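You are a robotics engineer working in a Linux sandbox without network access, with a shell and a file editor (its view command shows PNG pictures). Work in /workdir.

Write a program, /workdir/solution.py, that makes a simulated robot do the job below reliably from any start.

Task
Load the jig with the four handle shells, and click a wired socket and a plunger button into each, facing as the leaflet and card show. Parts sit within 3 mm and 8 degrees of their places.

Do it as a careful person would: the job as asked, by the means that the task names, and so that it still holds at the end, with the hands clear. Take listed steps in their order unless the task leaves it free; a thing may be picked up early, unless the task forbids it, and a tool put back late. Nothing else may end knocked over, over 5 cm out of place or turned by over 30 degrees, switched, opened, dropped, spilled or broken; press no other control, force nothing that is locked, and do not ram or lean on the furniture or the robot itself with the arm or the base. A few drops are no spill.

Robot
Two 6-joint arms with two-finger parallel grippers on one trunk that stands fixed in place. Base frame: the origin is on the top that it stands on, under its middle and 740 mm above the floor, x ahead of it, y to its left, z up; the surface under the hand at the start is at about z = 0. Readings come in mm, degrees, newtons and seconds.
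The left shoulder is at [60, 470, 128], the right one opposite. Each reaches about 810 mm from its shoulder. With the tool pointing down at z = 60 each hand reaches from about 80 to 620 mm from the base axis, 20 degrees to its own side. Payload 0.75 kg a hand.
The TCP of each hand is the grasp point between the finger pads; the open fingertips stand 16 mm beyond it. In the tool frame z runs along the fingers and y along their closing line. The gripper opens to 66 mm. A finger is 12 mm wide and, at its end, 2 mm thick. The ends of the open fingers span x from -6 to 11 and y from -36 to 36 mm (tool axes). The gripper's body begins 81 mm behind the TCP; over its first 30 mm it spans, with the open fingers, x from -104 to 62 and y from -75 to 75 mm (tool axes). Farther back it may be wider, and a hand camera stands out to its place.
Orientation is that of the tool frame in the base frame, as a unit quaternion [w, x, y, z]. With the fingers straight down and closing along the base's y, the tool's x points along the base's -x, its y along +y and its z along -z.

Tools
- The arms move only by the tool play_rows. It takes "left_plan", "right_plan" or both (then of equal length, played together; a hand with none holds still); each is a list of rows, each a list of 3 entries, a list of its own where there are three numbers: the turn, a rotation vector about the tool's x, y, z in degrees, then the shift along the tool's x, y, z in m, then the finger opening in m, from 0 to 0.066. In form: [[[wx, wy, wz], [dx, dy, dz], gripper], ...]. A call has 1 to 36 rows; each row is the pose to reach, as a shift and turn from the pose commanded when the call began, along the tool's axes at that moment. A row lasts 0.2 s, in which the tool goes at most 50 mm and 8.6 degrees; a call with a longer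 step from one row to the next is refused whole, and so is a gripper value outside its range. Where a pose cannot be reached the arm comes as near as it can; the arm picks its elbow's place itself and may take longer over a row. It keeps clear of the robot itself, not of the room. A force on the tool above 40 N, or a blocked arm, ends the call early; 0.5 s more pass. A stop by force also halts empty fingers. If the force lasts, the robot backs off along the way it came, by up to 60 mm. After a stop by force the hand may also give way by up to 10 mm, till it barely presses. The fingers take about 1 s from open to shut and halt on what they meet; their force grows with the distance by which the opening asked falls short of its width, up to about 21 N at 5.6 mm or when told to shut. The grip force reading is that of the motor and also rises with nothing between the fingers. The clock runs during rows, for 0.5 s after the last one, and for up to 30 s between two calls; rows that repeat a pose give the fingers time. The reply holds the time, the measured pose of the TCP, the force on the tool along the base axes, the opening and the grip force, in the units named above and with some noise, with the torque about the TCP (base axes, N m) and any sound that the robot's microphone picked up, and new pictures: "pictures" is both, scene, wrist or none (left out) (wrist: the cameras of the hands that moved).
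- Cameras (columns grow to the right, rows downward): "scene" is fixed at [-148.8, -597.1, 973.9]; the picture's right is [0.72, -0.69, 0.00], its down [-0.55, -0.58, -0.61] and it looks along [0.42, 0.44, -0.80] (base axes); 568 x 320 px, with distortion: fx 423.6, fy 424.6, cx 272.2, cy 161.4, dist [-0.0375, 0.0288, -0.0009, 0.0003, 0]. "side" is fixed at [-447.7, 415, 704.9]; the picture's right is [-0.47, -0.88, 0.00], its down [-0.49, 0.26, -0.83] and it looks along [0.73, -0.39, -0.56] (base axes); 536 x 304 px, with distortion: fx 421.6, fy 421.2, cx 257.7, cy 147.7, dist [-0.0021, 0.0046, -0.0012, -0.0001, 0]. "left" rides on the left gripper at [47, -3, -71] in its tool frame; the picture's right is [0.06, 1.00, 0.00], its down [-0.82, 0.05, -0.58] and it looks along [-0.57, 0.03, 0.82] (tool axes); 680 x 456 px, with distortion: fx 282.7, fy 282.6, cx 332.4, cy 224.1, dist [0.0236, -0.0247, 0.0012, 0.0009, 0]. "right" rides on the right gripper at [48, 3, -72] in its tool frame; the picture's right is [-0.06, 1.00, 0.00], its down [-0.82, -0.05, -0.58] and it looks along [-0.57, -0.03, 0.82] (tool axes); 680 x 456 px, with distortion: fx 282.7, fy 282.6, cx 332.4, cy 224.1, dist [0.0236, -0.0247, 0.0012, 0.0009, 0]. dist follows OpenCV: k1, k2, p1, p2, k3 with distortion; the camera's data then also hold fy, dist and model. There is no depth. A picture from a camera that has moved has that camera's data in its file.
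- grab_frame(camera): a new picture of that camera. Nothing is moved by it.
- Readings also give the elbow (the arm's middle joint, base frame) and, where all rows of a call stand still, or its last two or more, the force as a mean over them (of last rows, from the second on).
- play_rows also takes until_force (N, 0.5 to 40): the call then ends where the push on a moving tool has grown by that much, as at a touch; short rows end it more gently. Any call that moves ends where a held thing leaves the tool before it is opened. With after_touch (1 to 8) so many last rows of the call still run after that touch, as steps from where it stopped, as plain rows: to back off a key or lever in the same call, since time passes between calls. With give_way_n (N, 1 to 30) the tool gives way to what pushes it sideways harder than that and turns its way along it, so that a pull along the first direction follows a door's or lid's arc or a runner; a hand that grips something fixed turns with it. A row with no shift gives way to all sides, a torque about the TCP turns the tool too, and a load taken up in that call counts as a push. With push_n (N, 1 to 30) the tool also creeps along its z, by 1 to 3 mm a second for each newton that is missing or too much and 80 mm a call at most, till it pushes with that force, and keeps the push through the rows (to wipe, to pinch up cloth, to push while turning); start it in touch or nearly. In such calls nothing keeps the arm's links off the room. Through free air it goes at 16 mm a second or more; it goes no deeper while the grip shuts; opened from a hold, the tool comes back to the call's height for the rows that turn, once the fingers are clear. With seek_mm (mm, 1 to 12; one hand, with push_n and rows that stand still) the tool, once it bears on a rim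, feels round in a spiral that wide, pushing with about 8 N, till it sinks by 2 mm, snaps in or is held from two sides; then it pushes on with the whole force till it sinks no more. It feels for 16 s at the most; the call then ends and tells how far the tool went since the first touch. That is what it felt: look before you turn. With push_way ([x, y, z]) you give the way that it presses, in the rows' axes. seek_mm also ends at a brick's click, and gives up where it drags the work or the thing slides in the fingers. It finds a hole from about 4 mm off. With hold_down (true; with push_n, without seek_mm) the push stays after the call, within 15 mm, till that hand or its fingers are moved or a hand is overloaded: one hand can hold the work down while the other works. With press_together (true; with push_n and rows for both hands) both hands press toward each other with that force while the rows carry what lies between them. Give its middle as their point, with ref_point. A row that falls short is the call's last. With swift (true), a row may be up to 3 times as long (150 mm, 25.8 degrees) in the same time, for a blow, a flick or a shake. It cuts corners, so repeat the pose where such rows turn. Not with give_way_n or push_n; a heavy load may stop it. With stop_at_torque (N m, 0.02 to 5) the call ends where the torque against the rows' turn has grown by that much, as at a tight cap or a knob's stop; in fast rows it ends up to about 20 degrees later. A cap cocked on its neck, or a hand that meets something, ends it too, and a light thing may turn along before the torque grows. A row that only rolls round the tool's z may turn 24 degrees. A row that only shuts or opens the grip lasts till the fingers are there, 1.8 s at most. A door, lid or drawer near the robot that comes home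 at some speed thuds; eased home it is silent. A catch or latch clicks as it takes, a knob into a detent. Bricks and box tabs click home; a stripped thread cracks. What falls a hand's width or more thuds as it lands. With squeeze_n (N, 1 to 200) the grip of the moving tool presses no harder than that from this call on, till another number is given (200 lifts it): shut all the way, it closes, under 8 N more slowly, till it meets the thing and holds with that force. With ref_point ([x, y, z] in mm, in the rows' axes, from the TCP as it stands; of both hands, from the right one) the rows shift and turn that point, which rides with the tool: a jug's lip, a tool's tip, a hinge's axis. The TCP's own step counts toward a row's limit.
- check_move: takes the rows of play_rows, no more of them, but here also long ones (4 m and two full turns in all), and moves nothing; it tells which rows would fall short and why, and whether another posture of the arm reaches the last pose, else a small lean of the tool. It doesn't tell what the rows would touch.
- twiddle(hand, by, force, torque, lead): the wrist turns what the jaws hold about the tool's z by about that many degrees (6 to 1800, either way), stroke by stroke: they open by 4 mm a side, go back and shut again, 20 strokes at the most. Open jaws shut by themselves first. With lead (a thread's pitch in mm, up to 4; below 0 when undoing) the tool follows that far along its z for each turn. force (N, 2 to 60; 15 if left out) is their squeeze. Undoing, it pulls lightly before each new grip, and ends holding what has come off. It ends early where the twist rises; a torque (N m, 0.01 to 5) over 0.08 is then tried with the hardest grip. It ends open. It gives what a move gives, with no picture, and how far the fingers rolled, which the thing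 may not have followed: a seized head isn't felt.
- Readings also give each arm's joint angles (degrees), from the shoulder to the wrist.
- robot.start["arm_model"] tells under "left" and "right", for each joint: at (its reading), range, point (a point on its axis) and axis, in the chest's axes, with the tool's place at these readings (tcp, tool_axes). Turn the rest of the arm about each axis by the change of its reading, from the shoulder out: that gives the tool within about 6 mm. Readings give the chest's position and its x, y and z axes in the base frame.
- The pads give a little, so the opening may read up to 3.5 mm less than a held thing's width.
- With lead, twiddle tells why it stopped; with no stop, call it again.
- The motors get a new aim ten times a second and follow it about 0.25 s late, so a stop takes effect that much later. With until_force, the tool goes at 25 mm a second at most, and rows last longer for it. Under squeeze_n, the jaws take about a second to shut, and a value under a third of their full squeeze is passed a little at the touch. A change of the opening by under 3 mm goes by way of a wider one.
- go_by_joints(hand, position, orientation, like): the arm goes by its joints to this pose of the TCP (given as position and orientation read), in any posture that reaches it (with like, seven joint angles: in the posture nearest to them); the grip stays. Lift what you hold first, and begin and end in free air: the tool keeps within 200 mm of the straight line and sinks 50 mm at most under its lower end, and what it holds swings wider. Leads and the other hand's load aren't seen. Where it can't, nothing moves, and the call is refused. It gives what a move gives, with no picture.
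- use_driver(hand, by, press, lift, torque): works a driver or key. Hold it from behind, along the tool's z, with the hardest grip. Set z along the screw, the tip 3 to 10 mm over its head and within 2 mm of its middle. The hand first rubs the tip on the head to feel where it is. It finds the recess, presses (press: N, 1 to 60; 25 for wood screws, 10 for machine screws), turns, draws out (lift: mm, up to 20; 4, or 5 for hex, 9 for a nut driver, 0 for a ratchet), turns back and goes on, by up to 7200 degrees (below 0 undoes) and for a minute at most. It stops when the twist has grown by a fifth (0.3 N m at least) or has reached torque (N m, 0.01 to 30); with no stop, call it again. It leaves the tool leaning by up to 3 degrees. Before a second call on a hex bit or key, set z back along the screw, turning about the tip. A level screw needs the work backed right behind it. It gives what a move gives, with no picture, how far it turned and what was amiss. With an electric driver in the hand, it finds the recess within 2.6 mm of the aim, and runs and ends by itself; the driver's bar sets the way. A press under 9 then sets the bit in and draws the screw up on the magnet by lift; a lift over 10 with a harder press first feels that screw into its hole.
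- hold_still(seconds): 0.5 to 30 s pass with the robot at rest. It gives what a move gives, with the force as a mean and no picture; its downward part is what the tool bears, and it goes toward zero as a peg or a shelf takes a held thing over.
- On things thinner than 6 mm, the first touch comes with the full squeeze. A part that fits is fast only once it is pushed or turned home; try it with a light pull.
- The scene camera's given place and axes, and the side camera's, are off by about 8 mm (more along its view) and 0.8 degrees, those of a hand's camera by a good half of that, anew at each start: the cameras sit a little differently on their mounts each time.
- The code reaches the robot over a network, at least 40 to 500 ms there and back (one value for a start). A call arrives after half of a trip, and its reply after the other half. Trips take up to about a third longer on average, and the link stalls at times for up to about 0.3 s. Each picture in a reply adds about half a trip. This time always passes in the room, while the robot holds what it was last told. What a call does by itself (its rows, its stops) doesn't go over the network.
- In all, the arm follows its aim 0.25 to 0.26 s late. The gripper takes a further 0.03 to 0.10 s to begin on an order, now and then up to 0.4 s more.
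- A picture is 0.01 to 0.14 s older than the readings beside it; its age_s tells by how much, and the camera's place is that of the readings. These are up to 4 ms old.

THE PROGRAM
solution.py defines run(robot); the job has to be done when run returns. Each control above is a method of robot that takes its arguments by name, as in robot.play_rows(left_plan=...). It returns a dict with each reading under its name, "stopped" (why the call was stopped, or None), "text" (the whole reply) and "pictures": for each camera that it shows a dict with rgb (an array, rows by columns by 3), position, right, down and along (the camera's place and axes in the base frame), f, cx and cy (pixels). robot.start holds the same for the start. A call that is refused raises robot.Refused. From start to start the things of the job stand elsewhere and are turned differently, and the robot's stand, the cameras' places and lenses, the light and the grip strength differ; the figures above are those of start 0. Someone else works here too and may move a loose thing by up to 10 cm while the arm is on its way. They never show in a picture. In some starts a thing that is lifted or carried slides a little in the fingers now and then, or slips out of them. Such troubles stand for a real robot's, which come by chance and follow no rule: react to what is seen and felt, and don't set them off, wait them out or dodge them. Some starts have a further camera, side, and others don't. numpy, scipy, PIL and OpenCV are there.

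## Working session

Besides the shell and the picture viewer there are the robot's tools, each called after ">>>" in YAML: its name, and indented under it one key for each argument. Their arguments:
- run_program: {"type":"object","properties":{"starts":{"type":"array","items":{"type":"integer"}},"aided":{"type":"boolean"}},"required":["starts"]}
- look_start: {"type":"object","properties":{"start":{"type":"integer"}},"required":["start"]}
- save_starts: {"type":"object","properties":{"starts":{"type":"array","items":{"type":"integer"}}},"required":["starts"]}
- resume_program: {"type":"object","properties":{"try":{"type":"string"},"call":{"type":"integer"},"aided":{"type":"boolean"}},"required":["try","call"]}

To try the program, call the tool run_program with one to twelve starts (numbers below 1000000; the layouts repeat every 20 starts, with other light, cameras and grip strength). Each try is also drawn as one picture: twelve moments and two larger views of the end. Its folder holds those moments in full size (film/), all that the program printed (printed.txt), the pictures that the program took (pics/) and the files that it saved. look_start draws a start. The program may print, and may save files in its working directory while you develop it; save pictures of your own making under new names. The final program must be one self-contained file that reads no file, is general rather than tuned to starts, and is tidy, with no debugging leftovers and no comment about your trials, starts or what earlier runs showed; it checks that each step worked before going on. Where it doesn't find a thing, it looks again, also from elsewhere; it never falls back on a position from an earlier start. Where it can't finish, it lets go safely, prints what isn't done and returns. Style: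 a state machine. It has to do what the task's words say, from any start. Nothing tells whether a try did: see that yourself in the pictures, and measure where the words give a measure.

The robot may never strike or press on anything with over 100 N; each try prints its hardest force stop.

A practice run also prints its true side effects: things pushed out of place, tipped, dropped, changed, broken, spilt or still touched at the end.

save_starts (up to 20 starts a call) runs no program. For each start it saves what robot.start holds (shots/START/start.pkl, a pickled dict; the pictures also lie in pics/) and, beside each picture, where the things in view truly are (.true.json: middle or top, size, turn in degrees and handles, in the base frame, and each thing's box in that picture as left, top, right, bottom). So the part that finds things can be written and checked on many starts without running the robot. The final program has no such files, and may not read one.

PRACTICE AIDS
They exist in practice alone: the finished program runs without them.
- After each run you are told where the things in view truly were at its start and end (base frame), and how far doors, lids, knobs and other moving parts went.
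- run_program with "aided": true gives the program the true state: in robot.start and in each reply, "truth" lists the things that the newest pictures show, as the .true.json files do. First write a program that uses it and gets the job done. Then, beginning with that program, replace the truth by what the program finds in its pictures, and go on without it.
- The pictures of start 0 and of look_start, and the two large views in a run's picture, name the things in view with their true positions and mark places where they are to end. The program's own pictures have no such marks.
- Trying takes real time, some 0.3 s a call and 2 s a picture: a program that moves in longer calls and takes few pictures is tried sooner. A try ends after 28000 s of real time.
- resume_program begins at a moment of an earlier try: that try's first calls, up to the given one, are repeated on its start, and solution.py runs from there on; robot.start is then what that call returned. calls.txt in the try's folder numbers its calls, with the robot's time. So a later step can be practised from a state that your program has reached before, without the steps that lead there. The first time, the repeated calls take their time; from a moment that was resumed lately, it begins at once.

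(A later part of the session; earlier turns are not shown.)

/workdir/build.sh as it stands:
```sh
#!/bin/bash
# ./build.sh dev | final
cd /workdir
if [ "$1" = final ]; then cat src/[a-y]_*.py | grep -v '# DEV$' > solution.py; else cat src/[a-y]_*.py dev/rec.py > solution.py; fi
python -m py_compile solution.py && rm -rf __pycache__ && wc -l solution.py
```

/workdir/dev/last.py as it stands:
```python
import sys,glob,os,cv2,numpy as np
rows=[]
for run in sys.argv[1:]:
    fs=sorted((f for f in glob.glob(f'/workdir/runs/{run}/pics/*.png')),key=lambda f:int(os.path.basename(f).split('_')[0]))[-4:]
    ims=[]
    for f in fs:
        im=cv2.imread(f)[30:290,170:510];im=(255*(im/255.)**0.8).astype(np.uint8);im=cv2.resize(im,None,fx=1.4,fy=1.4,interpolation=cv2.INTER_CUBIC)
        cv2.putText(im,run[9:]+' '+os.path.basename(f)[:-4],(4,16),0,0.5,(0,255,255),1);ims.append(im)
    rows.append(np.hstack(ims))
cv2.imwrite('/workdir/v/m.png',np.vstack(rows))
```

View /workdir/v/m.png

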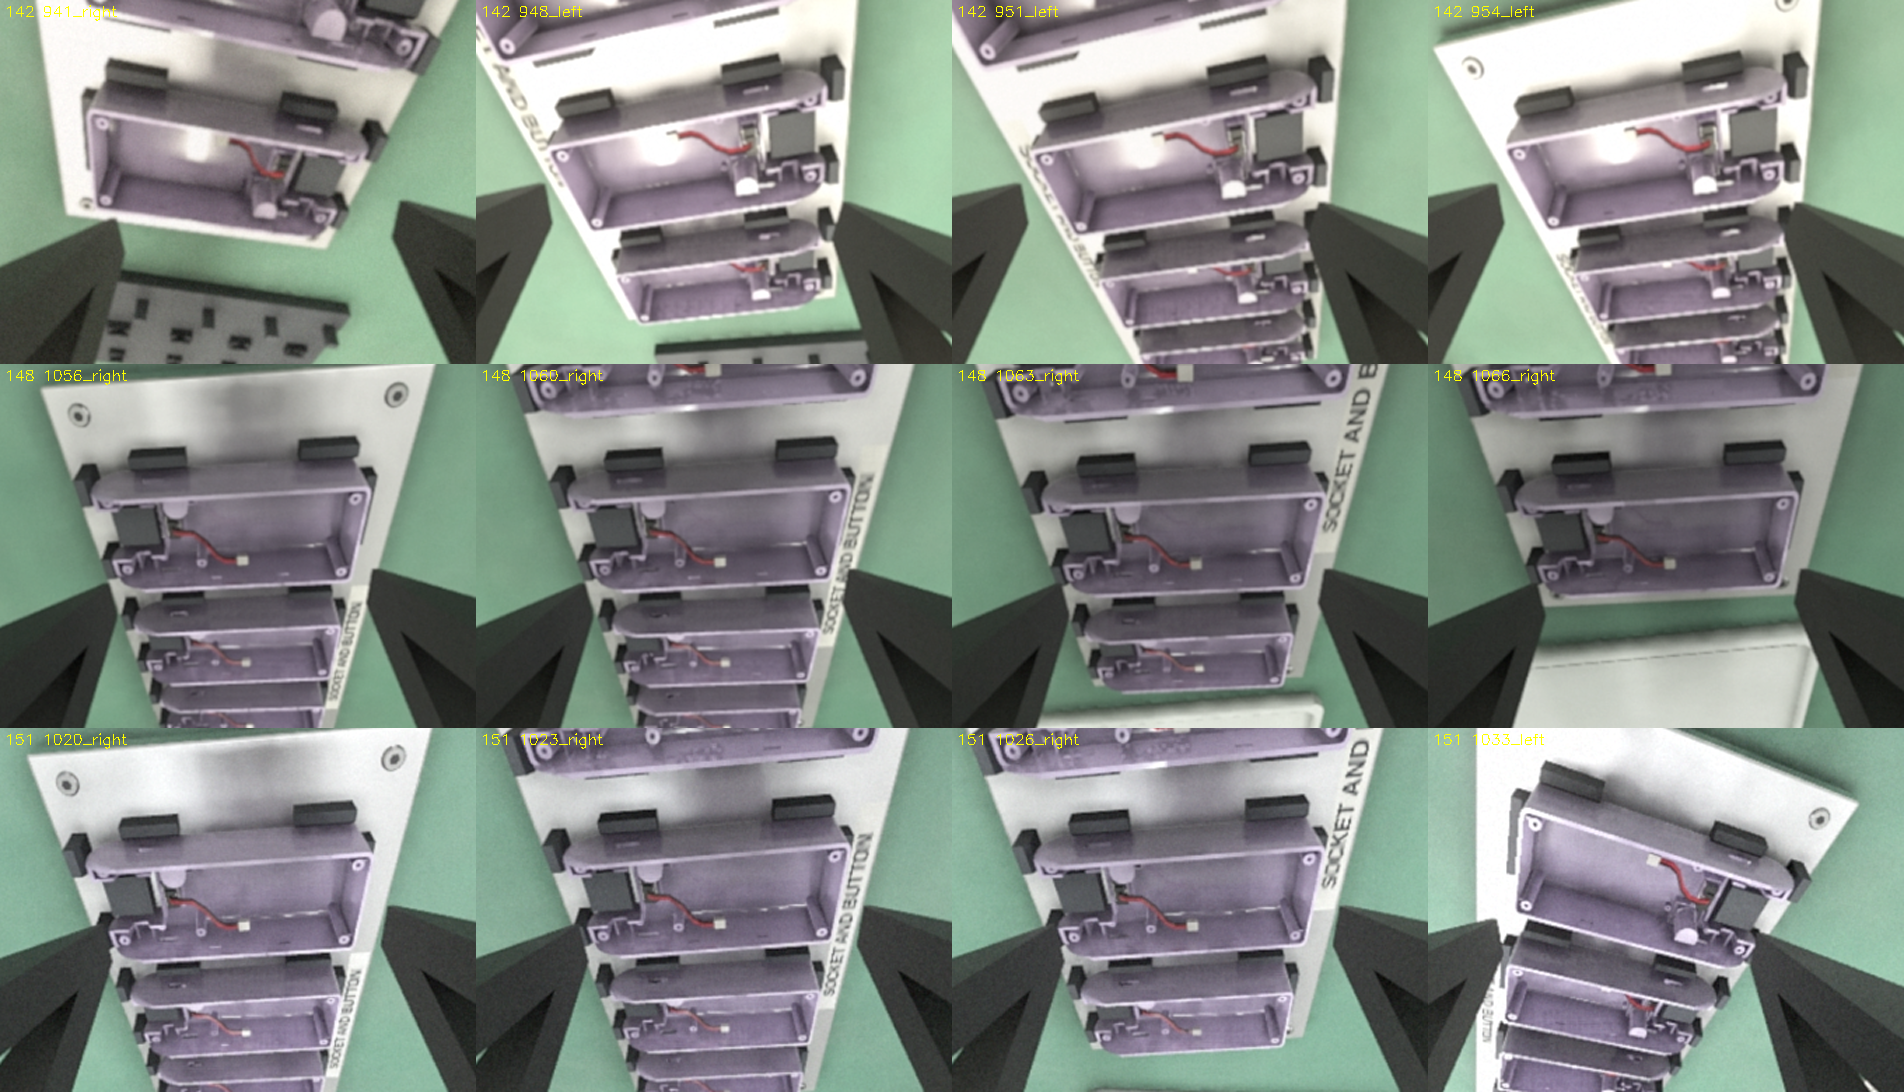

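>>> run_program:
  starts: [144,152,153,155,156,159]

```text
start 144: the program ran to its end; ended at 1531 s after 972 calls; force stops 0; side effects: none; picture: runs/037_start144/film.png
truly, at the start (base frame, mm): handle shell middle [74.0, 86.0, 14.0], turned 176.0 degrees; handle shell middle [147.0, 259.0, 24.0], turned -118.0 degrees; handle shell middle [258.0, 239.0, 24.0], turned -93.0 degrees; handle shell middle [326.0, 238.0, 24.0], turned -99.0 degrees; wired socket middle [412.0, -260.0, 17.0], turned 50.0 degrees; plunger button middle [264.0, -153.0, 20.0], turned -132.0 degrees; wired socket middle [125.0, -35.0, 2.0], turned 27.0 degrees; plunger button middle [438.0, -39.0, 10.0], turned -18.0 degrees; wired socket middle [168.0, -268.0, 2.0], turned -70.0 degrees; plunger button middle [239.0, -13.0, 20.0], turned 7.0 degrees; wired socket middle [329.0, -138.0, 20.0], turned 169.0 degrees; plunger button middle [286.0, -65.0, 20.0], turned -42.0 degrees; narrow foam tray middle [224.0, 244.0, 8.0], turned -95.0 degrees; leaflet middle [590.0, -48.0, 133.0], turned -91.0 degrees; long parts block middle [337.0, -323.0, 14.0], turned -87.0 degrees; detail card middle [578.0, -410.0, 133.0], turned -99.0 degrees
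truly, at the end (base frame, mm): handle shell middle [267.0, -153.0, 24.0], turned 0.0 degrees; handle shell middle [266.0, 63.0, 24.0], turned 0.0 degrees; handle shell middle [266.0, -8.0, 24.0], turned 0.0 degrees; handle shell middle [267.0, -82.0, 24.0], turned 0.0 degrees; wired socket middle [276.0, -77.0, 20.0], turned 0.0 degrees; plunger button middle [287.0, -166.0, 21.0], turned -1.0 degrees; wired socket middle [276.0, 68.0, 20.0], turned -2.0 degrees; plunger button middle [286.0, -22.0, 21.0], turned 0.0 degrees; wired socket middle [276.0, -148.0, 20.0], turned -2.0 degrees; plunger button middle [286.0, 49.0, 21.0], turned 1.0 degrees; wired socket middle [275.0, -4.0, 20.0], turned 2.0 degrees; plunger button middle [287.0, -95.0, 21.0], turned 1.0 degrees; long parts block middle [337.0, -323.0, 14.0], turned -87.0 degrees; detail card middle [578.0, -410.0, 133.0], turned -99.0 degrees; narrow foam tray middle [224.0, 244.0, 8.0], turned -95.0 degrees
All four shells are loaded and fitted.

start 152: the program ran to its end; ended at 1464 s after 859 calls; force stops 0; side effects: none; picture: runs/037_start152/film.png
truly, at the start (base frame, mm): handle shell middle [197.0, 98.0, 18.0], turned -153.0 degrees; handle shell middle [553.0, 289.0, 14.0], turned -105.0 degrees; handle shell middle [431.0, -27.0, 18.0], turned -29.0 degrees; handle shell middle [382.0, 265.0, 24.0], turned -101.0 degrees; wired socket middle [198.0, -276.0, 2.0], turned 4.0 degrees; plunger button middle [468.0, -398.0, 10.0], turned 108.0 degrees; wired socket middle [172.0, -216.0, 2.0], turned -55.0 degrees; wired socket middle [427.0, -212.0, 2.0], turned -117.0 degrees; plunger button middle [256.0, -55.0, 20.0], turned -11.0 degrees; wired socket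 middle [429.0, -135.0, 2.0], turned 158.0 degrees; plunger button middle [324.0, -414.0, 10.0], turned -142.0 degrees; narrow foam tray middle [335.0, 274.0, 8.0], turned -85.0 degrees; long parts block middle [332.0, -304.0, 14.0], turned -93.0 degrees; leaflet middle [637.0, -26.0, 133.0], turned -83.0 degrees; detail card middle [655.0, -378.0, 133.0], turned -94.0 degrees
truly, at the end (base frame, mm): handle shell middle [318.0, -81.0, 24.0], turned 0.0 degrees; handle shell middle [316.0, 64.0, 24.0], turned 0.0 degrees; handle shell middle [317.0, -152.0, 24.0], turned 0.0 degrees; handle shell middle [316.0, -9.0, 24.0], turned 0.0 degrees; wired socket middle [327.0, -147.0, 20.0], turned -1.0 degrees; plunger button middle [336.0, -23.0, 21.0], turned 1.0 degrees; wired socket middle [327.0, -76.0, 20.0], turned 0.0 degrees; wired socket middle [326.0, -4.0, 20.0], turned -2.0 degrees; plunger button middle [336.0, 50.0, 21.0], turned 0.0 degrees; wired socket middle [326.0, 68.0, 20.0], turned -1.0 degrees; plunger button middle [337.0, -166.0, 21.0], turned -1.0 degrees; long parts block middle [332.0, -304.0, 14.0], turned -93.0 degrees; narrow foam tray middle [335.0, 274.0, 8.0], turned -85.0 degrees; detail card middle [655.0, -378.0, 133.0], turned -94.0 degrees
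insert: the shell isn't seen in nest 3
All four shells are loaded and fitted.

start 153: the program ran to its end; ended at 1337 s after 852 calls; force stops 0; side effects: none; picture: runs/037_start153/film.png
truly, at the start (base frame, mm): handle shell middle [28.0, 189.0, 14.0], turned 105.0 degrees; handle shell middle [223.0, 282.0, 24.0], turned -91.0 degrees; handle shell middle [291.0, 278.0, 24.0], turned -86.0 degrees; handle shell middle [350.0, 89.0, 14.0], turned 70.0 degrees; wired socket middle [127.0, -110.0, 2.0], turned -100.0 degrees; plunger button middle [368.0, -261.0, 10.0], turned -134.0 degrees; wired socket middle [332.0, -103.0, 2.0], turned -75.0 degrees; plunger button middle [354.0, -221.0, 10.0], turned 97.0 degrees; wired socket middle [191.0, -353.0, 2.0], turned 58.0 degrees; plunger button middle [314.0, -330.0, 4.0], turned -44.0 degrees; wired socket middle [123.0, -262.0, 2.0], turned -159.0 degrees; plunger button middle [352.0, -38.0, 10.0], turned 121.0 degrees; leaflet middle [529.0, 31.0, 133.0], turned -85.0 degrees; long parts block middle [238.0, -243.0, 14.0], turned -101.0 degrees; narrow foam tray middle [257.0, 280.0, 8.0], turned -88.0 degrees; detail card middle [533.0, -390.0, 133.0], turned -86.0 degrees
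truly, at the end (base frame, mm): handle shell middle [216.0, -31.0, 24.0], turned 0.0 degrees; handle shell middle [217.0, 114.0, 24.0], turned 0.0 degrees; handle shell middle [217.0, 40.0, 24.0], turned 0.0 degrees; handle shell middle [217.0, -104.0, 24.0], turned 0.0 degrees; wired socket middle [226.0, 45.0, 20.0], turned 1.0 degrees; wired socket middle [226.0, 118.0, 20.0], turned 0.0 degrees; plunger button middle [237.0, 27.0, 21.0], turned -1.0 degrees; wired socket middle [226.0, -99.0, 20.0], turned 0.0 degrees; wired socket middle [226.0, -27.0, 20.0], turned 0.0 degrees; plunger button middle [237.0, 100.0, 21.0], turned 0.0 degrees; detail card middle [533.0, -390.0, 133.0], turned -86.0 degrees; narrow foam tray middle [257.0, 280.0, 8.0], turned -88.0 degrees; long parts block middle [238.0, -243.0, 14.0], turned -101.0 degrees
pick: the right arm has no free way to a pose
All four shells are loaded and fitted.

start 155: the program ran to its end; ended at 1329 s after 898 calls; force stops 0; side effects: none; picture: runs/037_start155/film.png
truly, at the start (base frame, mm): handle shell middle [136.0, 297.0, 24.0], turned -81.0 degrees; handle shell middle [418.0, 167.0, 19.0], turned -178.0 degrees; handle shell middle [271.0, 309.0, 24.0], turned -83.0 degrees; handle shell middle [339.0, 319.0, 24.0], turned -89.0 degrees; wired socket middle [346.0, 61.0, 15.0], turned 13.0 degrees; plunger button middle [239.0, -322.0, 10.0], turned 91.0 degrees; wired socket middle [197.0, 24.0, 2.0], turned 172.0 degrees; plunger button middle [404.0, 8.0, 10.0], turned -75.0 degrees; wired socket middle [286.0, 60.0, 12.0], turned 70.0 degrees; plunger button middle [341.0, -375.0, 10.0], turned 45.0 degrees; wired socket middle [347.0, -328.0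, 2.0], turned -100.0 degrees; plunger button middle [223.0, -45.0, 10.0], turned -161.0 degrees; narrow foam tray middle [237.0, 309.0, 8.0], turned -85.0 degrees; long parts block middle [332.0, -254.0, 14.0], turned -93.0 degrees; leaflet middle [646.0, 77.0, 133.0], turned -84.0 degrees; detail card middle [617.0, -382.0, 133.0], turned -79.0 degrees
truly, at the end (base frame, mm): handle shell middle [317.0, -32.0, 24.0], turned 0.0 degrees; handle shell middle [316.0, -104.0, 24.0], turned 0.0 degrees; handle shell middle [318.0, 40.0, 24.0], turned 0.0 degrees; handle shell middle [318.0, 113.0, 24.0], turned 0.0 degrees; wired socket middle [326.0, -27.0, 20.0], turned -1.0 degrees; plunger button middle [337.0, -45.0, 21.0], turned -1.0 degrees; wired socket middle [327.0, 45.0, 20.0], turned -1.0 degrees; plunger button middle [338.0, 99.0, 21.0], turned 0.0 degrees; wired socket middle [328.0, 118.0, 20.0], turned -2.0 degrees; plunger button middle [336.0, -117.0, 21.0], turned 1.0 degrees; wired socket middle [326.0, -99.0, 20.0], turned 0.0 degrees; plunger button middle [338.0, 27.0, 21.0], turned 0.0 degrees; narrow foam tray middle [237.0, 309.0, 8.0], turned -85.0 degrees; long parts block middle [332.0, -254.0, 14.0], turned -93.0 degrees; detail card middle [617.0, -382.0, 133.0], turned -79.0 degrees
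All four shells are loaded and fitted.

start 156: the program ran to its end; ended at 1459 s after 858 calls; force stops 0; side effects: none; picture: runs/037_start156/film.png
truly, at the start (base frame, mm): handle shell middle [175.0, 5.0, 14.0], turned 98.0 degrees; handle shell middle [200.0, 161.0, 18.0], turned -46.0 degrees; handle shell middle [345.0, 307.0, 24.0], turned -101.0 degrees; handle shell middle [447.0, 133.0, 14.0], turned -58.0 degrees; wired socket middle [460.0, -60.0, 2.0], turned -177.0 degrees; plunger button middle [407.0, -5.0, 10.0], turned -23.0 degrees; wired socket middle [211.0, -104.0, 2.0], turned -36.0 degrees; plunger button middle [203.0, -252.0, 10.0], turned 27.0 degrees; wired socket middle [311.0, -32.0, 12.0], turned 16.0 degrees; plunger button middle [490.0, -254.0, 10.0], turned -167.0 degrees; wired socket middle [362.0, -191.0, 8.0], turned 106.0 degrees; plunger button middle [341.0, -342.0, 10.0], turned 32.0 degrees; long parts block middle [384.0, -226.0, 14.0], turned -79.0 degrees; narrow foam tray middle [312.0, 318.0, 8.0], turned -103.0 degrees; leaflet middle [618.0, 74.0, 133.0], turned -91.0 degrees; detail card middle [509.0, -455.0, 133.0], turned -98.0 degrees
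truly, at the end (base frame, mm): handle shell middle [317.0, -104.0, 24.0], turned 0.0 degrees; handle shell middle [317.0, 41.0, 24.0], turned 0.0 degrees; handle shell middle [317.0, 113.0, 24.0], turned 0.0 degrees; handle shell middle [317.0, -32.0, 24.0], turned 0.0 degrees; wired socket middle [326.0, 117.0, 20.0], turned -1.0 degrees; plunger button middle [336.0, 99.0, 21.0], turned 2.0 degrees; wired socket middle [326.0, -27.0, 20.0], turned 0.0 degrees; plunger button middle [336.0, -45.0, 21.0], turned 0.0 degrees; wired socket middle [327.0, 46.0, 20.0], turned -1.0 degrees; plunger button middle [337.0, 27.0, 21.0], turned 0.0 degrees; wired socket middle [326.0, -99.0, 20.0], turned 0.0 degrees; plunger button middle [336.0, -117.0, 21.0], turned 0.0 degrees; detail card middle [509.0, -455.0, 133.0], turned -98.0 degrees; narrow foam tray middle [312.0, 318.0, 8.0], turned -103.0 degrees; long parts block middle [384.0, -227.0, 14.0], turned -79.0 degrees
All four shells are loaded and fitted.

start 159: the program ran to its end; ended at 1258 s after 899 calls; force stops 0; side effects: none; picture: runs/037_start159/film.png
truly, at the start (base frame, mm): handle shell middle [266.0, 81.0, 19.0], turned -48.0 degrees; handle shell middle [216.0, 233.0, 24.0], turned -114.0 degrees; handle shell middle [-104.0, 75.0, 14.0], turned -113.0 degrees; handle shell middle [410.0, 245.0, 14.0], turned 67.0 degrees; wired socket middle [308.0, -218.0, 2.0], turned 42.0 degrees; plunger button middle [254.0, -83.0, 4.0], turned -73.0 degrees; wired socket middle [280.0, -106.0, 2.0], turned 14.0 degrees; plunger button middle [187.0, -87.0, 20.0], turned -139.0 degrees; wired socket middle [214.0, -458.0, 2.0], turned 113.0 degrees; plunger button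 middle [312.0, -15.0, 10.0], turned 16.0 degrees; wired socket middle [335.0, -341.0, 2.0], turned 130.0 degrees; plunger button middle [79.0, -94.0, 10.0], turned 179.0 degrees; leaflet middle [477.0, -49.0, 133.0], turned -89.0 degrees; narrow foam tray middle [207.0, 230.0, 8.0], turned -88.0 degrees; long parts block middle [182.0, -304.0, 14.0], turned -93.0 degrees; detail card middle [494.0, -411.0, 133.0], turned -92.0 degrees
truly, at the end (base frame, mm): handle shell middle [166.0, -80.0, 24.0], turned 0.0 degrees; handle shell middle [168.0, -9.0, 24.0], turned 0.0 degrees; handle shell middle [168.0, -153.0, 24.0], turned 0.0 degrees; handle shell middle [167.0, 64.0, 24.0], turned 0.0 degrees; wired socket middle [177.0, -5.0, 20.0], turned 1.0 degrees; plunger button middle [186.0, 50.0, 21.0], turned 2.0 degrees; wired socket middle [176.0, 68.0, 20.0], turned 0.0 degrees; wired socket middle [177.0, -148.0, 20.0], turned 1.0 degrees; plunger button middle [187.0, -23.0, 21.0], turned 1.0 degrees; wired socket middle [176.0, -75.0, 20.0], turned -2.0 degrees; detail card middle [494.0, -411.0, 133.0], turned -92.0 degrees; long parts block middle [182.0, -304.0, 14.0], turned -93.0 degrees; narrow foam tray middle [207.0, 230.0, 8.0], turned -88.0 degrees
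insert: the wired socket has slid too far in the fingers
All four shells are loaded and fitted.
```

```bash
cd /workdir && python dev/last.py 037_start152 037_start153 037_start159; for r in runs/036_* runs/037_*; do echo $r $(grep -c -i "snap" $r/calls.txt); done; head -c 900 runs/037_start159/calls.txt
```

```text
runs/036_start142 0
runs/036_start148 0
runs/036_start149 0
runs/036_start150 0
runs/036_start151 0
runs/036_start157 0
runs/037_start144 0
runs/037_start152 0
runs/037_start153 0
runs/037_start155 0
runs/037_start156 0
runs/037_start159 0
1 0.3 s check_move
2 3.0 s play_rows
3 3.1 s check_move
4 7.1 s play_rows
5 9.6 s play_rows
6 10.6 s play_rows
7 13.2 s play_rows
8 14.2 s play_rows
9 14.3 s check_move
10 16.1 s play_rows
11 17.0 s play_rows
12 17.1 s check_move
13 21.1 s play_rows
14 22.0 s play_rows
15 22.1 s check_move
16 24.3 s play_rows
17 25.2 s play_rows
18 25.3 s check_move
19 27.1 s play_rows
20 28.1 s play_rows
21 28.2 s check_move
22 31.7 s play_rows
23 35.4 s play_rows
24 38.0 s play_rows
25 39.0 s play_rows
26 39.1 s check_move
27 41.9 s play_rows
28 42.8 s play_rows
29 42.9 s check_move
30 45.3 s play_rows
31 46.2 s play_rows
32 46.6 s check_move
33 50.3 s play_rows
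34 50.4 s check_move
35 54.3 s play_rows
36 56.9 s play_rows
37 57.9 s play_rows
38 60.5 s play_rows
39 61.5 s play_rows
40 61.6 s check_move
41 63.3 s play_rows
42 64.3 s play_rows
43 64.4 s check_move
44 68.4 s play_rows
45 69.3 s play_rows
4
```

View /workdir/v/m.png

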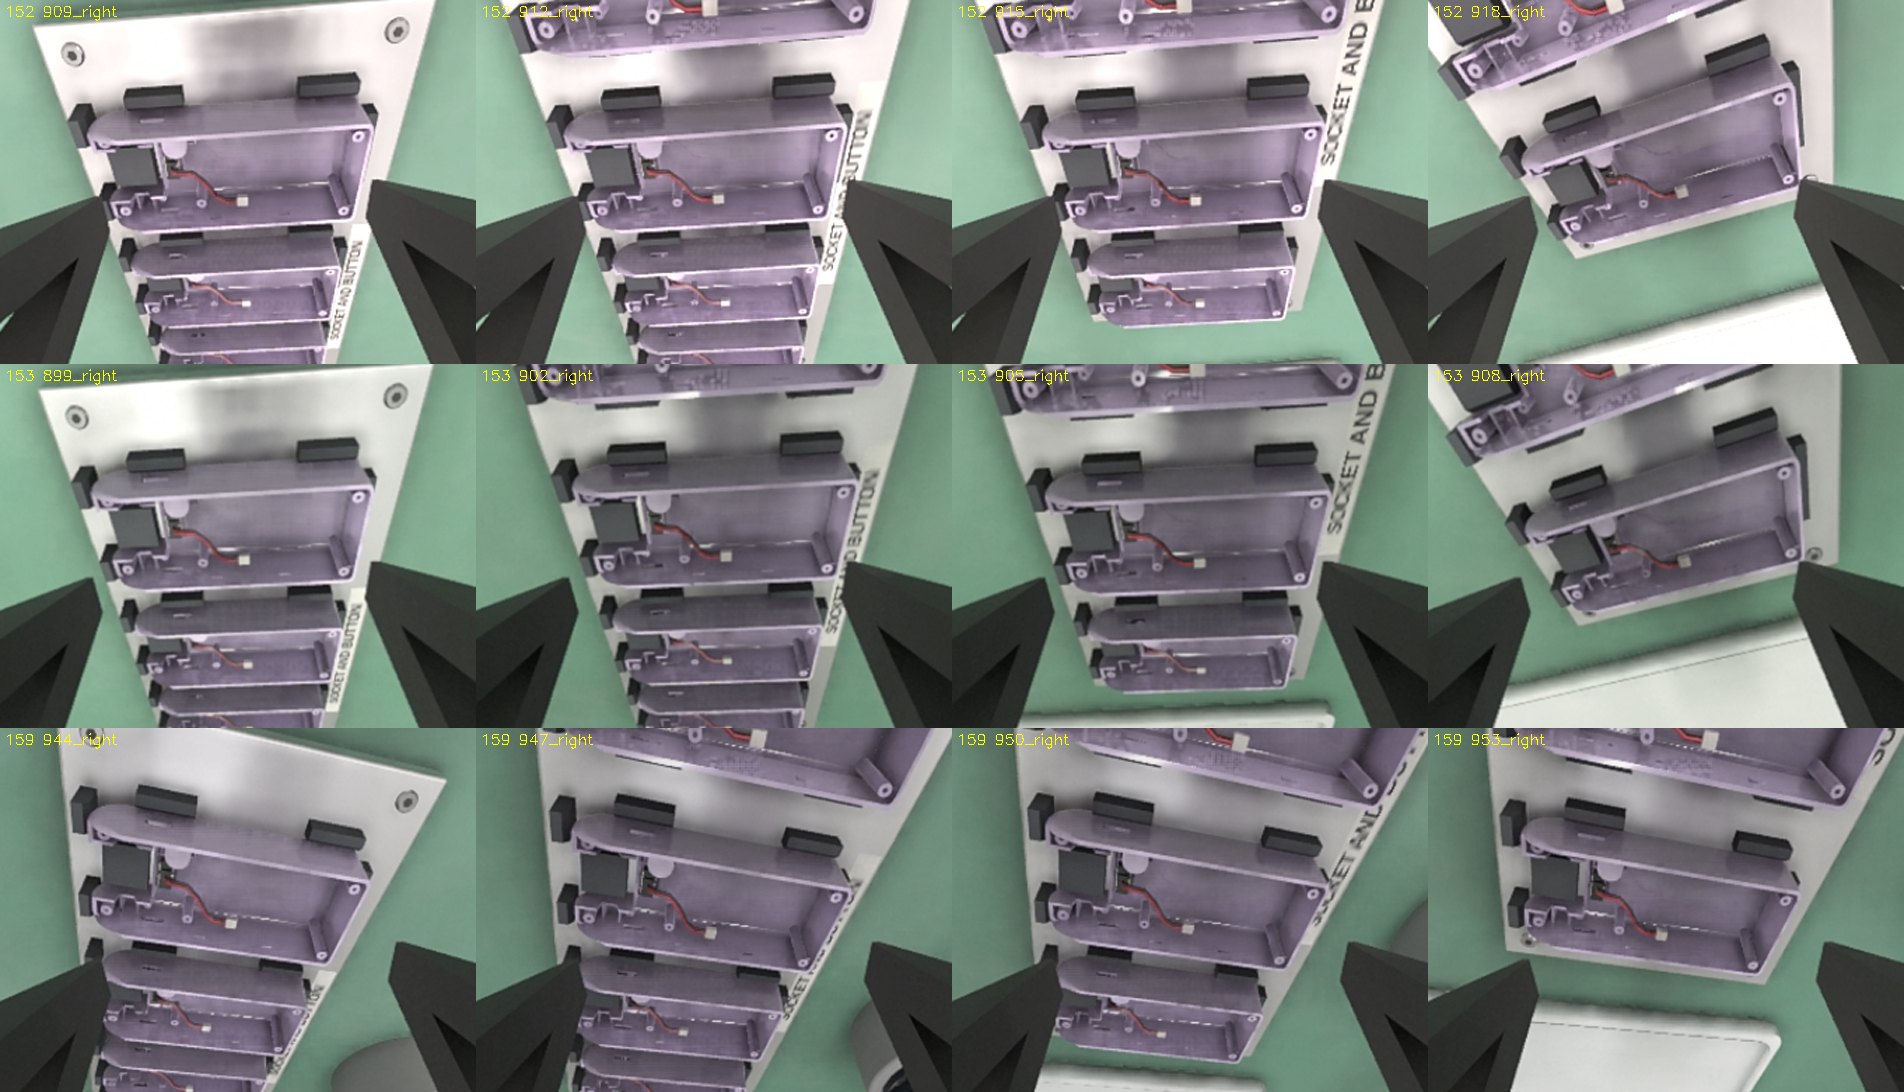

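>>> run_program:
  starts: [143,145,146,147,154,158,160,161]

```text
start 143: the program ran to its end; ended at 1517 s after 1055 calls; force stops 0; side effects: none; picture: runs/038_start143/film.png
truly, at the start (base frame, mm): handle shell middle [579.0, 374.0, 14.0], turned -79.0 degrees; handle shell middle [275.0, 386.0, 24.0], turned 1.0 degrees; handle shell middle [180.0, 146.0, 14.0], turned -33.0 degrees; handle shell middle [400.0, 210.0, 21.0], turned -27.0 degrees; wired socket middle [247.0, -260.0, 8.0], turned -78.0 degrees; plunger button middle [233.0, -189.0, 10.0], turned 175.0 degrees; wired socket middle [489.0, -70.0, 2.0], turned 154.0 degrees; plunger button middle [468.0, 2.0, 10.0], turned -128.0 degrees; wired socket middle [492.0, -273.0, 17.0], turned -138.0 degrees; plunger button middle [421.0, 96.0, 10.0], turned -86.0 degrees; narrow foam tray middle [343.0, 378.0, 8.0], turned -81.0 degrees; long parts block middle [379.0, -224.0, 14.0], turned -100.0 degrees; leaflet middle [650.0, 50.0, 133.0], turned -92.0 degrees; detail card middle [616.0, -341.0, 133.0], turned -80.0 degrees
truly, at the end (base frame, mm): handle shell middle [316.0, 92.0, 24.0], turned 0.0 degrees; handle shell middle [316.0, 163.0, 24.0], turned 0.0 degrees; handle shell middle [318.0, -53.0, 24.0], turned 0.0 degrees; handle shell middle [316.0, 18.0, 24.0], turned 0.0 degrees; plunger button middle [338.0, -66.0, 21.0], turned -1.0 degrees; wired socket middle [326.0, 167.0, 20.0], turned 1.0 degrees; plunger button middle [336.0, 5.0, 21.0], turned 0.0 degrees; wired socket middle [326.0, 96.0, 20.0], turned 0.0 degrees; plunger button middle [336.0, 78.0, 21.0], turned 0.0 degrees; wired socket middle [328.0, -47.0, 20.0], turned -2.0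 degrees; plunger button middle [336.0, 149.0, 21.0], turned 0.0 degrees; narrow foam tray middle [343.0, 378.0, 8.0], turned -81.0 degrees; long parts block middle [379.0, -224.0, 14.0], turned -100.0 degrees; detail card middle [616.0, -341.0, 133.0], turned -80.0 degrees
All four shells are loaded and fitted.

start 145: the program ran to its end; ended at 1312 s after 849 calls; force stops 0; side effects: none; picture: runs/038_start145/film.png
truly, at the start (base frame, mm): handle shell middle [231.0, 257.0, 24.0], turned -170.0 degrees; handle shell middle [158.0, 34.0, 19.0], turned 63.0 degrees; handle shell middle [337.0, 285.0, 24.0], turned 96.0 degrees; handle shell middle [394.0, 72.0, 14.0], turned 171.0 degrees; wired socket middle [405.0, -115.0, 2.0], turned -122.0 degrees; plunger button middle [188.0, -395.0, 10.0], turned -46.0 degrees; wired socket middle [122.0, -216.0, 2.0], turned -2.0 degrees; plunger button middle [166.0, -48.0, 10.0], turned 134.0 degrees; wired socket middle [275.0, -158.0, 12.0], turned -179.0 degrees; plunger button middle [366.0, -7.0, 10.0], turned -136.0 degrees; wired socket middle [249.0, -317.0, 9.0], turned -72.0 degrees; plunger button middle [165.0, -148.0, 10.0], turned 24.0 degrees; narrow foam tray middle [234.0, 262.0, 8.0], turned -83.0 degrees; long parts block middle [340.0, -340.0, 14.0], turned -125.0 degrees; leaflet middle [581.0, -48.0, 133.0], turned -93.0 degrees; detail card middle [588.0, -421.0, 133.0], turned -92.0 degrees
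truly, at the end (base frame, mm): handle shell middle [267.0, -9.0, 24.0], turned 0.0 degrees; handle shell middle [267.0, -153.0, 24.0], turned 0.0 degrees; handle shell middle [267.0, 63.0, 24.0], turned 0.0 degrees; handle shell middle [268.0, -81.0, 24.0], turned 0.0 degrees; wired socket middle [276.0, 67.0, 20.0], turned 0.0 degrees; plunger button middle [286.0, -166.0, 21.0], turned 0.0 degrees; wired socket middle [277.0, -76.0, 20.0], turned -2.0 degrees; plunger button middle [287.0, -23.0, 21.0], turned 0.0 degrees; wired socket middle [276.0, -5.0, 20.0], turned 2.0 degrees; plunger button middle [286.0, 49.0, 21.0], turned 1.0 degrees; wired socket middle [276.0, -148.0, 20.0], turned -1.0 degrees; plunger button middle [288.0, -95.0, 21.0], turned 0.0 degrees; long parts block middle [340.0, -340.0, 14.0], turned -124.0 degrees; detail card middle [588.0, -421.0, 133.0], turned -92.0 degrees; narrow foam tray middle [234.0, 262.0, 8.0], turned -83.0 degrees
All four shells are loaded and fitted.

start 146: the program ran to its end; ended at 3807 s after 2143 calls; force stops 0; side effects: none; picture: runs/038_start146/film.png
truly, at the start (base frame, mm): handle shell middle [65.0, 103.0, 14.0], turned -178.0 degrees; handle shell middle [485.0, 258.0, 14.0], turned 125.0 degrees; handle shell middle [292.0, 134.0, 19.0], turned 2.0 degrees; handle shell middle [359.0, 235.0, 24.0], turned -92.0 degrees; wired socket middle [326.0, -229.0, 2.0], turned 148.0 degrees; plunger button middle [251.0, -226.0, 10.0], turned 60.0 degrees; wired socket middle [322.0, -94.0, 3.0], turned -143.0 degrees; plunger button middle [348.0, -78.0, 10.0], turned -94.0 degrees; wired socket middle [46.0, -334.0, 2.0], turned 36.0 degrees; plunger button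 middle [396.0, -289.0, 10.0], turned -102.0 degrees; wired socket middle [364.0, -193.0, 2.0], turned -27.0 degrees; plunger button middle [239.0, -400.0, 10.0], turned -40.0 degrees; leaflet middle [511.0, -45.0, 133.0], turned -90.0 degrees; narrow foam tray middle [257.0, 230.0, 8.0], turned -88.0 degrees; long parts block middle [232.0, -304.0, 14.0], turned -93.0 degrees; detail card middle [559.0, -418.0, 133.0], turned -89.0 degrees
truly, at the end (base frame, mm): handle shell middle [217.0, -153.0, 24.0], turned 0.0 degrees; handle shell middle [216.0, 63.0, 24.0], turned 0.0 degrees; handle shell middle [218.0, -82.0, 24.0], turned 0.0 degrees; handle shell middle [216.0, -8.0, 24.0], turned 0.0 degrees; wired socket middle [227.0, -77.0, 20.0], turned -1.0 degrees; plunger button middle [231.0, -19.0, 20.0], turned 57.0 degrees; wired socket middle [226.0, 68.0, 20.0], turned -2.0 degrees; plunger button middle [236.0, 49.0, 21.0], turned 0.0 degrees; wired socket middle [226.0, -148.0, 20.0], turned -1.0 degrees; plunger button middle [238.0, -95.0, 21.0], turned 0.0 degrees; wired socket middle [225.0, -4.0, 20.0], turned 1.0 degrees; plunger button middle [237.0, -166.0, 21.0], turned -1.0 degrees; detail card middle [559.0, -418.0, 133.0], turned -89.0 degrees; long parts block middle [232.0, -304.0, 14.0], turned -93.0 degrees; narrow foam tray middle [257.0, 231.0, 8.0], turned -88.0 degrees
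press: the plunger button doesn't click
probe: a place can't be looked at
probe: a place can't be looked at
insert: the plunger button has slid too far in the fingers
insert: the plunger button doesn't go into its place
insert: the plunger button has slid too far in the fingers
insert: the plunger button has slid too far in the fingers
probe: a place can't be looked at
Not done: nest 3 has no plunger button

start 147: the program ran to its end; ended at 1316 s after 884 calls; force stops 0; side effects: none; picture: runs/038_start147/film.png
truly, at the start (base frame, mm): handle shell middle [430.0, 269.0, 14.0], turned -106.0 degrees; handle shell middle [109.0, 31.0, 14.0], turned -90.0 degrees; handle shell middle [265.0, 273.0, 24.0], turned -154.0 degrees; handle shell middle [396.0, 121.0, 14.0], turned 167.0 degrees; wired socket middle [368.0, -114.0, 2.0], turned 167.0 degrees; plunger button middle [424.0, -196.0, 10.0], turned 62.0 degrees; wired socket middle [282.0, -94.0, 17.0], turned -117.0 degrees; plunger button middle [140.0, -156.0, 10.0], turned -147.0 degrees; wired socket middle [361.0, -206.0, 2.0], turned 169.0 degrees; plunger button middle [221.0, -79.0, 20.0], turned 61.0 degrees; wired socket middle [382.0, 1.0, 3.0], turned -99.0 degrees; plunger button middle [347.0, -168.0, 4.0], turned -90.0 degrees; narrow foam tray middle [216.0, 249.0, 8.0], turned -86.0 degrees; long parts block middle [282.0, -304.0, 14.0], turned -93.0 degrees; leaflet middle [582.0, -44.0, 133.0], turned -86.0 degrees; detail card middle [529.0, -430.0, 133.0], turned -116.0 degrees
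truly, at the end (base frame, mm): handle shell middle [268.0, -10.0, 24.0], turned 0.0 degrees; handle shell middle [266.0, -153.0, 24.0], turned 0.0 degrees; handle shell middle [267.0, 63.0, 24.0], turned 0.0 degrees; handle shell middle [267.0, -81.0, 24.0], turned 0.0 degrees; wired socket middle [277.0, -76.0, 20.0], turned 0.0 degrees; plunger button middle [286.0, -166.0, 21.0], turned -1.0 degrees; wired socket middle [277.0, -5.0, 20.0], turned 1.0 degrees; wired socket middle [276.0, -148.0, 20.0], turned 0.0 degrees; plunger button middle [287.0, 50.0, 21.0], turned 1.0 degrees; wired socket middle [277.0, 68.0, 20.0], turned -2.0 degrees; plunger button middle [287.0, -95.0, 21.0], turned 1.0 degrees; detail card middle [529.0, -430.0, 133.0], turned -116.0 degrees; long parts block middle [282.0, -304.0, 14.0], turned -93.0 degrees; narrow foam tray middle [216.0, 249.0, 8.0], turned -86.0 degrees
pick: the fingers don't get around the plunger button
All four shells are loaded and fitted.

start 154: the program ran to its end; ended at 1345 s after 833 calls; force stops 0; side effects: none; picture: runs/038_start154/film.png
truly, at the start (base frame, mm): handle shell middle [154.0, 99.0, 19.0], turned -147.0 degrees; handle shell middle [309.0, 253.0, 24.0], turned -140.0 degrees; handle shell middle [398.0, 129.0, 14.0], turned 46.0 degrees; handle shell middle [404.0, 262.0, 24.0], turned -87.0 degrees; wired socket middle [115.0, -148.0, 2.0], turned 16.0 degrees; plunger button middle [288.0, -290.0, 10.0], turned 111.0 degrees; wired socket middle [273.0, -165.0, 12.0], turned 41.0 degrees; plunger button middle [403.0, -135.0, 10.0], turned 35.0 degrees; wired socket middle [421.0, -243.0, 2.0], turned 116.0 degrees; plunger button middle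 [415.0, -195.0, 10.0], turned -100.0 degrees; wired socket middle [245.0, -396.0, 2.0], turned 100.0 degrees; plunger button middle [173.0, -371.0, 10.0], turned -58.0 degrees; narrow foam tray middle [303.0, 250.0, 8.0], turned -83.0 degrees; leaflet middle [592.0, 30.0, 133.0], turned -85.0 degrees; long parts block middle [194.0, -268.0, 14.0], turned -87.0 degrees; detail card middle [452.0, -433.0, 133.0], turned -120.0 degrees
truly, at the end (base frame, mm): handle shell middle [267.0, -153.0, 24.0], turned 0.0 degrees; handle shell middle [267.0, -10.0, 24.0], turned 0.0 degrees; handle shell middle [267.0, -81.0, 24.0], turned 0.0 degrees; handle shell middle [267.0, 63.0, 24.0], turned 0.0 degrees; wired socket middle [276.0, 68.0, 20.0], turned 0.0 degrees; plunger button middle [286.0, -95.0, 21.0], turned 0.0 degrees; wired socket middle [276.0, -76.0, 20.0], turned -2.0 degrees; plunger button middle [287.0, 50.0, 21.0], turned -1.0 degrees; wired socket middle [276.0, -5.0, 20.0], turned 0.0 degrees; wired socket middle [277.0, -149.0, 20.0], turned 1.0 degrees; plunger button middle [287.0, -167.0, 21.0], turned -5.0 degrees; detail card middle [452.0, -433.0, 133.0], turned -120.0 degrees; narrow foam tray middle [303.0, 250.0, 8.0], turned -83.0 degrees; long parts block middle [194.0, -268.0, 14.0], turned -88.0 degrees
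All four shells are loaded and fitted.

start 158: the program ran to its end; ended at 1878 s after 1187 calls; force stops 0; side effects: none; picture: runs/038_start158/film.png
truly, at the start (base frame, mm): handle shell middle [397.0, 152.0, 22.0], turned 140.0 degrees; handle shell middle [103.0, 262.0, 14.0], turned -116.0 degrees; handle shell middle [389.0, 282.0, 24.0], turned -88.0 degrees; handle shell middle [576.0, 315.0, 14.0], turned -58.0 degrees; wired socket middle [227.0, -161.0, 6.0], turned 159.0 degrees; plunger button middle [441.0, -130.0, 10.0], turned -3.0 degrees; wired socket middle [193.0, 11.0, 2.0], turned 169.0 degrees; plunger button middle [469.0, -345.0, 10.0], turned -92.0 degrees; wired socket middle [455.0, 23.0, 2.0], turned -177.0 degrees; plunger button middle [169.0, -116.0, 10.0], turned 63.0 degrees; wired socket middle [294.0, 43.0, 12.0], turned 111.0 degrees; plunger button middle [286.0, -93.0, 15.0], turned -107.0 degrees; long parts block middle [332.0, -254.0, 14.0], turned -93.0 degrees; leaflet middle [639.0, 8.0, 133.0], turned -90.0 degrees; narrow foam tray middle [355.0, 285.0, 8.0], turned -90.0 degrees; detail card middle [590.0, -376.0, 133.0], turned -92.0 degrees
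truly, at the end (base frame, mm): handle shell middle [318.0, -103.0, 24.0], turned 0.0 degrees; handle shell middle [317.0, -31.0, 24.0], turned 0.0 degrees; handle shell middle [318.0, 40.0, 24.0], turned 0.0 degrees; handle shell middle [318.0, 112.0, 24.0], turned 0.0 degrees; wired socket middle [327.0, -98.0, 20.0], turned -1.0 degrees; plunger button middle [337.0, -44.0, 21.0], turned 0.0 degrees; wired socket middle [327.0, -25.0, 20.0], turned -3.0 degrees; plunger button middle [337.0, -117.0, 21.0], turned -2.0 degrees; wired socket middle [328.0, 45.0, 20.0], turned -2.0 degrees; plunger button middle [338.0, 27.0, 21.0], turned 2.0 degrees; wired socket middle [327.0, 117.0, 20.0], turned 1.0 degrees; plunger button middle [338.0, 99.0, 21.0], turned 1.0 degrees; narrow foam tray middle [355.0, 285.0, 8.0], turned -90.0 degrees; long parts block middle [332.0, -254.0, 14.0], turned -93.0 degrees; detail card middle [590.0, -376.0, 133.0], turned -92.0 degrees
insert: the handle shell doesn't go into its place
All four shells are loaded and fitted.

start 160: the program ran to its end; ended at 1157 s after 762 calls; force stops 0; side effects: none; picture: runs/038_start160/film.png
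truly, at the start (base frame, mm): handle shell middle [99.0, 61.0, 14.0], turned -104.0 degrees; handle shell middle [571.0, 277.0, 14.0], turned 103.0 degrees; handle shell middle [311.0, 87.0, 25.0], turned -86.0 degrees; handle shell middle [457.0, 235.0, 24.0], turned -97.0 degrees; wired socket middle [457.0, -234.0, 2.0], turned 178.0 degrees; plunger button middle [235.0, -405.0, 10.0], turned -175.0 degrees; wired socket middle [232.0, 4.0, 7.0], turned -146.0 degrees; plunger button middle [476.0, -279.0, 10.0], turned 30.0 degrees; wired socket middle [179.0, -119.0, 2.0], turned -41.0 degrees; plunger button middle [441.0, -426.0, 10.0], turned 8.0 degrees; wired socket middle [146.0, -63.0, 2.0], turned 0.0 degrees; plunger button middle [322.0, -49.0, 20.0], turned 132.0 degrees; narrow foam tray middle [355.0, 239.0, 8.0], turned -93.0 degrees; long parts block middle [225.0, -332.0, 14.0], turned -73.0 degrees; leaflet middle [640.0, -41.0, 133.0], turned -86.0 degrees; detail card middle [597.0, -458.0, 133.0], turned -78.0 degrees
truly, at the end (base frame, mm): handle shell middle [317.0, -81.0, 24.0], turned 0.0 degrees; handle shell middle [316.0, 64.0, 24.0], turned 0.0 degrees; handle shell middle [316.0, -152.0, 24.0], turned 0.0 degrees; handle shell middle [318.0, -8.0, 24.0], turned 0.0 degrees; wired socket middle [326.0, -147.0, 20.0], turned -2.0 degrees; wired socket middle [326.0, 68.0, 20.0], turned 1.0 degrees; plunger button middle [338.0, -22.0, 21.0], turned 0.0 degrees; wired socket middle [327.0, -76.0, 20.0], turned -1.0 degrees; plunger button middle [336.0, -166.0, 21.0], turned 0.0 degrees; wired socket middle [327.0, -4.0, 20.0], turned 1.0 degrees; plunger button middle [336.0, 50.0, 21.0], turned -1.0 degrees; long parts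 block middle [225.0, -332.0, 14.0], turned -73.0 degrees; detail card middle [597.0, -458.0, 133.0], turned -78.0 degrees; narrow foam tray middle [355.0, 239.0, 8.0], turned -93.0 degrees
All four shells are loaded and fitted.

start 161: the program ran to its end; ended at 2007 s after 1254 calls; force stops 0; side effects: none; picture: runs/038_start161/film.png
truly, at the start (base frame, mm): handle shell middle [129.0, 26.0, 14.0], turned 150.0 degrees; handle shell middle [175.0, 291.0, 24.0], turned -86.0 degrees; handle shell middle [280.0, 287.0, 24.0], turned -94.0 degrees; handle shell middle [475.0, 22.0, 14.0], turned 119.0 degrees; wired socket middle [442.0, -190.0, 2.0], turned 65.0 degrees; plunger button middle [329.0, -121.0, 20.0], turned -94.0 degrees; wired socket middle [229.0, -55.0, 2.0], turned -96.0 degrees; plunger button middle [411.0, -363.0, 10.0], turned -1.0 degrees; wired socket middle [148.0, -190.0, 2.0], turned -24.0 degrees; plunger button middle [336.0, -92.0, 20.0], turned 62.0 degrees; wired socket middle [454.0, -249.0, 2.0], turned 95.0 degrees; plunger button middle [386.0, -334.0, 10.0], turned 97.0 degrees; long parts block middle [233.0, -267.0, 14.0], turned -113.0 degrees; narrow foam tray middle [246.0, 293.0, 8.0], turned -96.0 degrees; leaflet middle [644.0, 83.0, 133.0], turned -88.0 degrees; detail card middle [666.0, -297.0, 133.0], turned -90.0 degrees
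truly, at the end (base frame, mm): handle shell middle [316.0, -104.0, 24.0], turned 0.0 degrees; handle shell middle [317.0, 114.0, 24.0], turned 0.0 degrees; handle shell middle [316.0, 42.0, 24.0], turned 0.0 degrees; handle shell middle [317.0, -32.0, 24.0], turned 0.0 degrees; wired socket middle [326.0, 47.0, 20.0], turned -2.0 degrees; plunger button middle [336.0, 28.0, 21.0], turned 1.0 degrees; wired socket middle [327.0, 118.0, 20.0], turned 1.0 degrees; plunger button middle [337.0, -45.0, 21.0], turned 0.0 degrees; wired socket middle [326.0, -28.0, 20.0], turned 2.0 degrees; plunger button middle [337.0, 100.0, 21.0], turned 1.0 degrees; wired socket middle [326.0, -99.0, 20.0], turned -2.0 degrees; plunger button middle [336.0, -117.0, 21.0], turned -1.0 degrees; narrow foam tray middle [246.0, 293.0, 8.0], turned -96.0 degrees; long parts block middle [233.0, -267.0, 14.0], turned -113.0 degrees; detail card middle [666.0, -297.0, 133.0], turned -90.0 degrees
insert: the handle shell doesn't go into its place
press: the wired socket doesn't click
All four shells are loaded and fitted.
```

```bash
cd /workdir; cat runs/038_start146/printed.txt; ls runs/038_start146/pics/*.png | wc -l; ls runs/038_start146/pics | grep png | sort -n | tr '\n' ' ' | sed 's/.png//g;s/_right/r/g;s/_left/l/g'; cat dev/mont.py; cat dev/res.sh
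```

```text
press: the plunger button doesn't click
probe: a place can't be looked at
probe: a place can't be looked at
insert: the plunger button has slid too far in the fingers
insert: the plunger button doesn't go into its place
insert: the plunger button has slid too far in the fingers
insert: the plunger button has slid too far in the fingers
probe: a place can't be looked at
Not done: nest 3 has no plunger button
372
000l 000r 000_scene 000_side 007l 010l 013l 017l 021l 025l 032l 035l 039l 047r 049r 053r 057r 060r 064r 071r 074r 078r 082r 086r 089r 098l 103l 107l 113r 118r 125r 134r 137r 151r 154r 161r 173r 177r 181r 191r 199r 206l 210l 216l 227l 231l 234l 249l 256l 260l 264l 269l 282l 285l 288l 298l 305l 309l 313l 319l 331l 335l 338l 347l 354l 357l 362l 370r 382r 386r 399r 403r 407r 416r 430r 434r 449l 453l 460l 471l 475l 478l 491l 497l 514r 519r 524r 531r 543r 546r 549r 562r 582l 595r 599r 608r 619r 623r 626r 636r 643r 659r 673r 681r 689r 693r 705r 709r 717r 728r 732r 735r 744r 750r 761r 765r 771r 779r 783r 798l 801l 809l 820l 827l 830l 844r 848r 853r 862r 873r 876r 879r 894r 902r 911r 923r 930l 937r 944l 948l 953l 957l 963r 968l 971l 974l 977l 983l 989l 995l 998l 1001l 1006r 1009r 1013r 1018r 1021r 1024r 1030l 1037r 1044l 1052r 1063r 1069r 1074r 1080l 1084l 1089l 1095l 1115r 1118r 1122r 1128r 1138r 1142r 1146r 1150r 1155l 1160r 1164r 1168r 1176r 1187r 1192r 1195r 1208r 1212r 1225r 1230r 1242l 1245l 1253r 1264r 1269r 1283l 1287l 1294l 1302l 1306l 1309l 1323l 1327l 1340l 1344l 1357l 1361l 1372l 1376l 1383l 1387l 1400l 1406l 1419l 1422l 1426l 1433l 1442l 1445l 1448l 1461l 1465l 1478l 1483l 1497r 1502r 1509r 1517r 1520r 1523r 1529r 1541r 1545r 1552r 1564r 1569r 1572r 1586l 1590l 1596l 1605l 1608l 1611l 1630l 1633l 1636l 1639l 1644l 1647l 1651l 1658r 1661r 1664r 1667r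 1670r 1675r 1678r 1681r 1687l 1693r 1696r 1702l 1705l 1709l 1714l 1721l 1731l 1735l 1739l 1742l 1745l 1750l 1756l 1759l 1764l 1767l 1770l 1775r 1778r 1782r 1785r 1790r 1793r 1796r 1803l 1809r 1812r 1818l 1821l 1825l 1829l 1838r 1848r 1864r 1869l 1872l 1876l 1880l 1885l 1888l 1891l 1897r 1900r 1905r 1911r 1914r 1919r 1922r 1925r 1931l 1937r 1940r 1946l 1949l 1952l 1958l 1967l 1973l 1976l 1981l 1984l 1989l 1995l 1998l 2003l 2006l 2009l 2014r 2017r 2020r 2026r 2032r 2038r 2041r 2047l 2053r 2056r 2062l 2065l 2069l 2072l 2075l 2078l 2083l 2089l 2092l 2097l 2100l 2105r 2108r 2112r 2115r 2119r 2124r 2127r 2130r 2136l 2142r 2145r 2151l 2154l 2161l 2167l 2172l 2176l 2180l 2193l 2198l 2206l 2211r 2214r 2218r 2221r import sys,cv2,numpy as np
def mont(ims,cols,out,labels=None,scale=1):
    ims=[cv2.resize(i,None,fx=scale,fy=scale,interpolation=cv2.INTER_CUBIC if scale>1 else cv2.INTER_AREA) if scale!=1 else i.copy() for i in ims]
    h=max(i.shape[0] for i in ims);w=max(i.shape[1] for i in ims)
    rows=(len(ims)+cols-1)//cols
    o=np.zeros((rows*h,cols*w,3),np.uint8)
    for k,i in enumerate(ims):
        if i.ndim==2: i=cv2.cvtColor(i,cv2.COLOR_GRAY2BGR)
        if labels: i=np.ascontiguousarray(i);cv2.putText(i,str(labels[k]),(3,14),0,0.45,(0,255,255),1)
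        o[k//cols*h:k//cols*h+i.shape[0],k%cols*w:k%cols*w+i.shape[1]]=i
    cv2.imwrite(out,o)
if __name__=='__main__':
    cols=int(sys.argv[1]);sc=float(sys.argv[2]);fs=sys.argv[3:]
    mont([cv2.imread(f) for f in fs],cols,'/workdir/v/m.png',[f.split('/')[-1] for f in fs],sc)
#!/bin/bash
# res.sh run call limit [index]
cd /workdir; ./build.sh dev; echo "RESUME=('$1',$2,${4:-0});LIMIT=$3" >> solution.py
```

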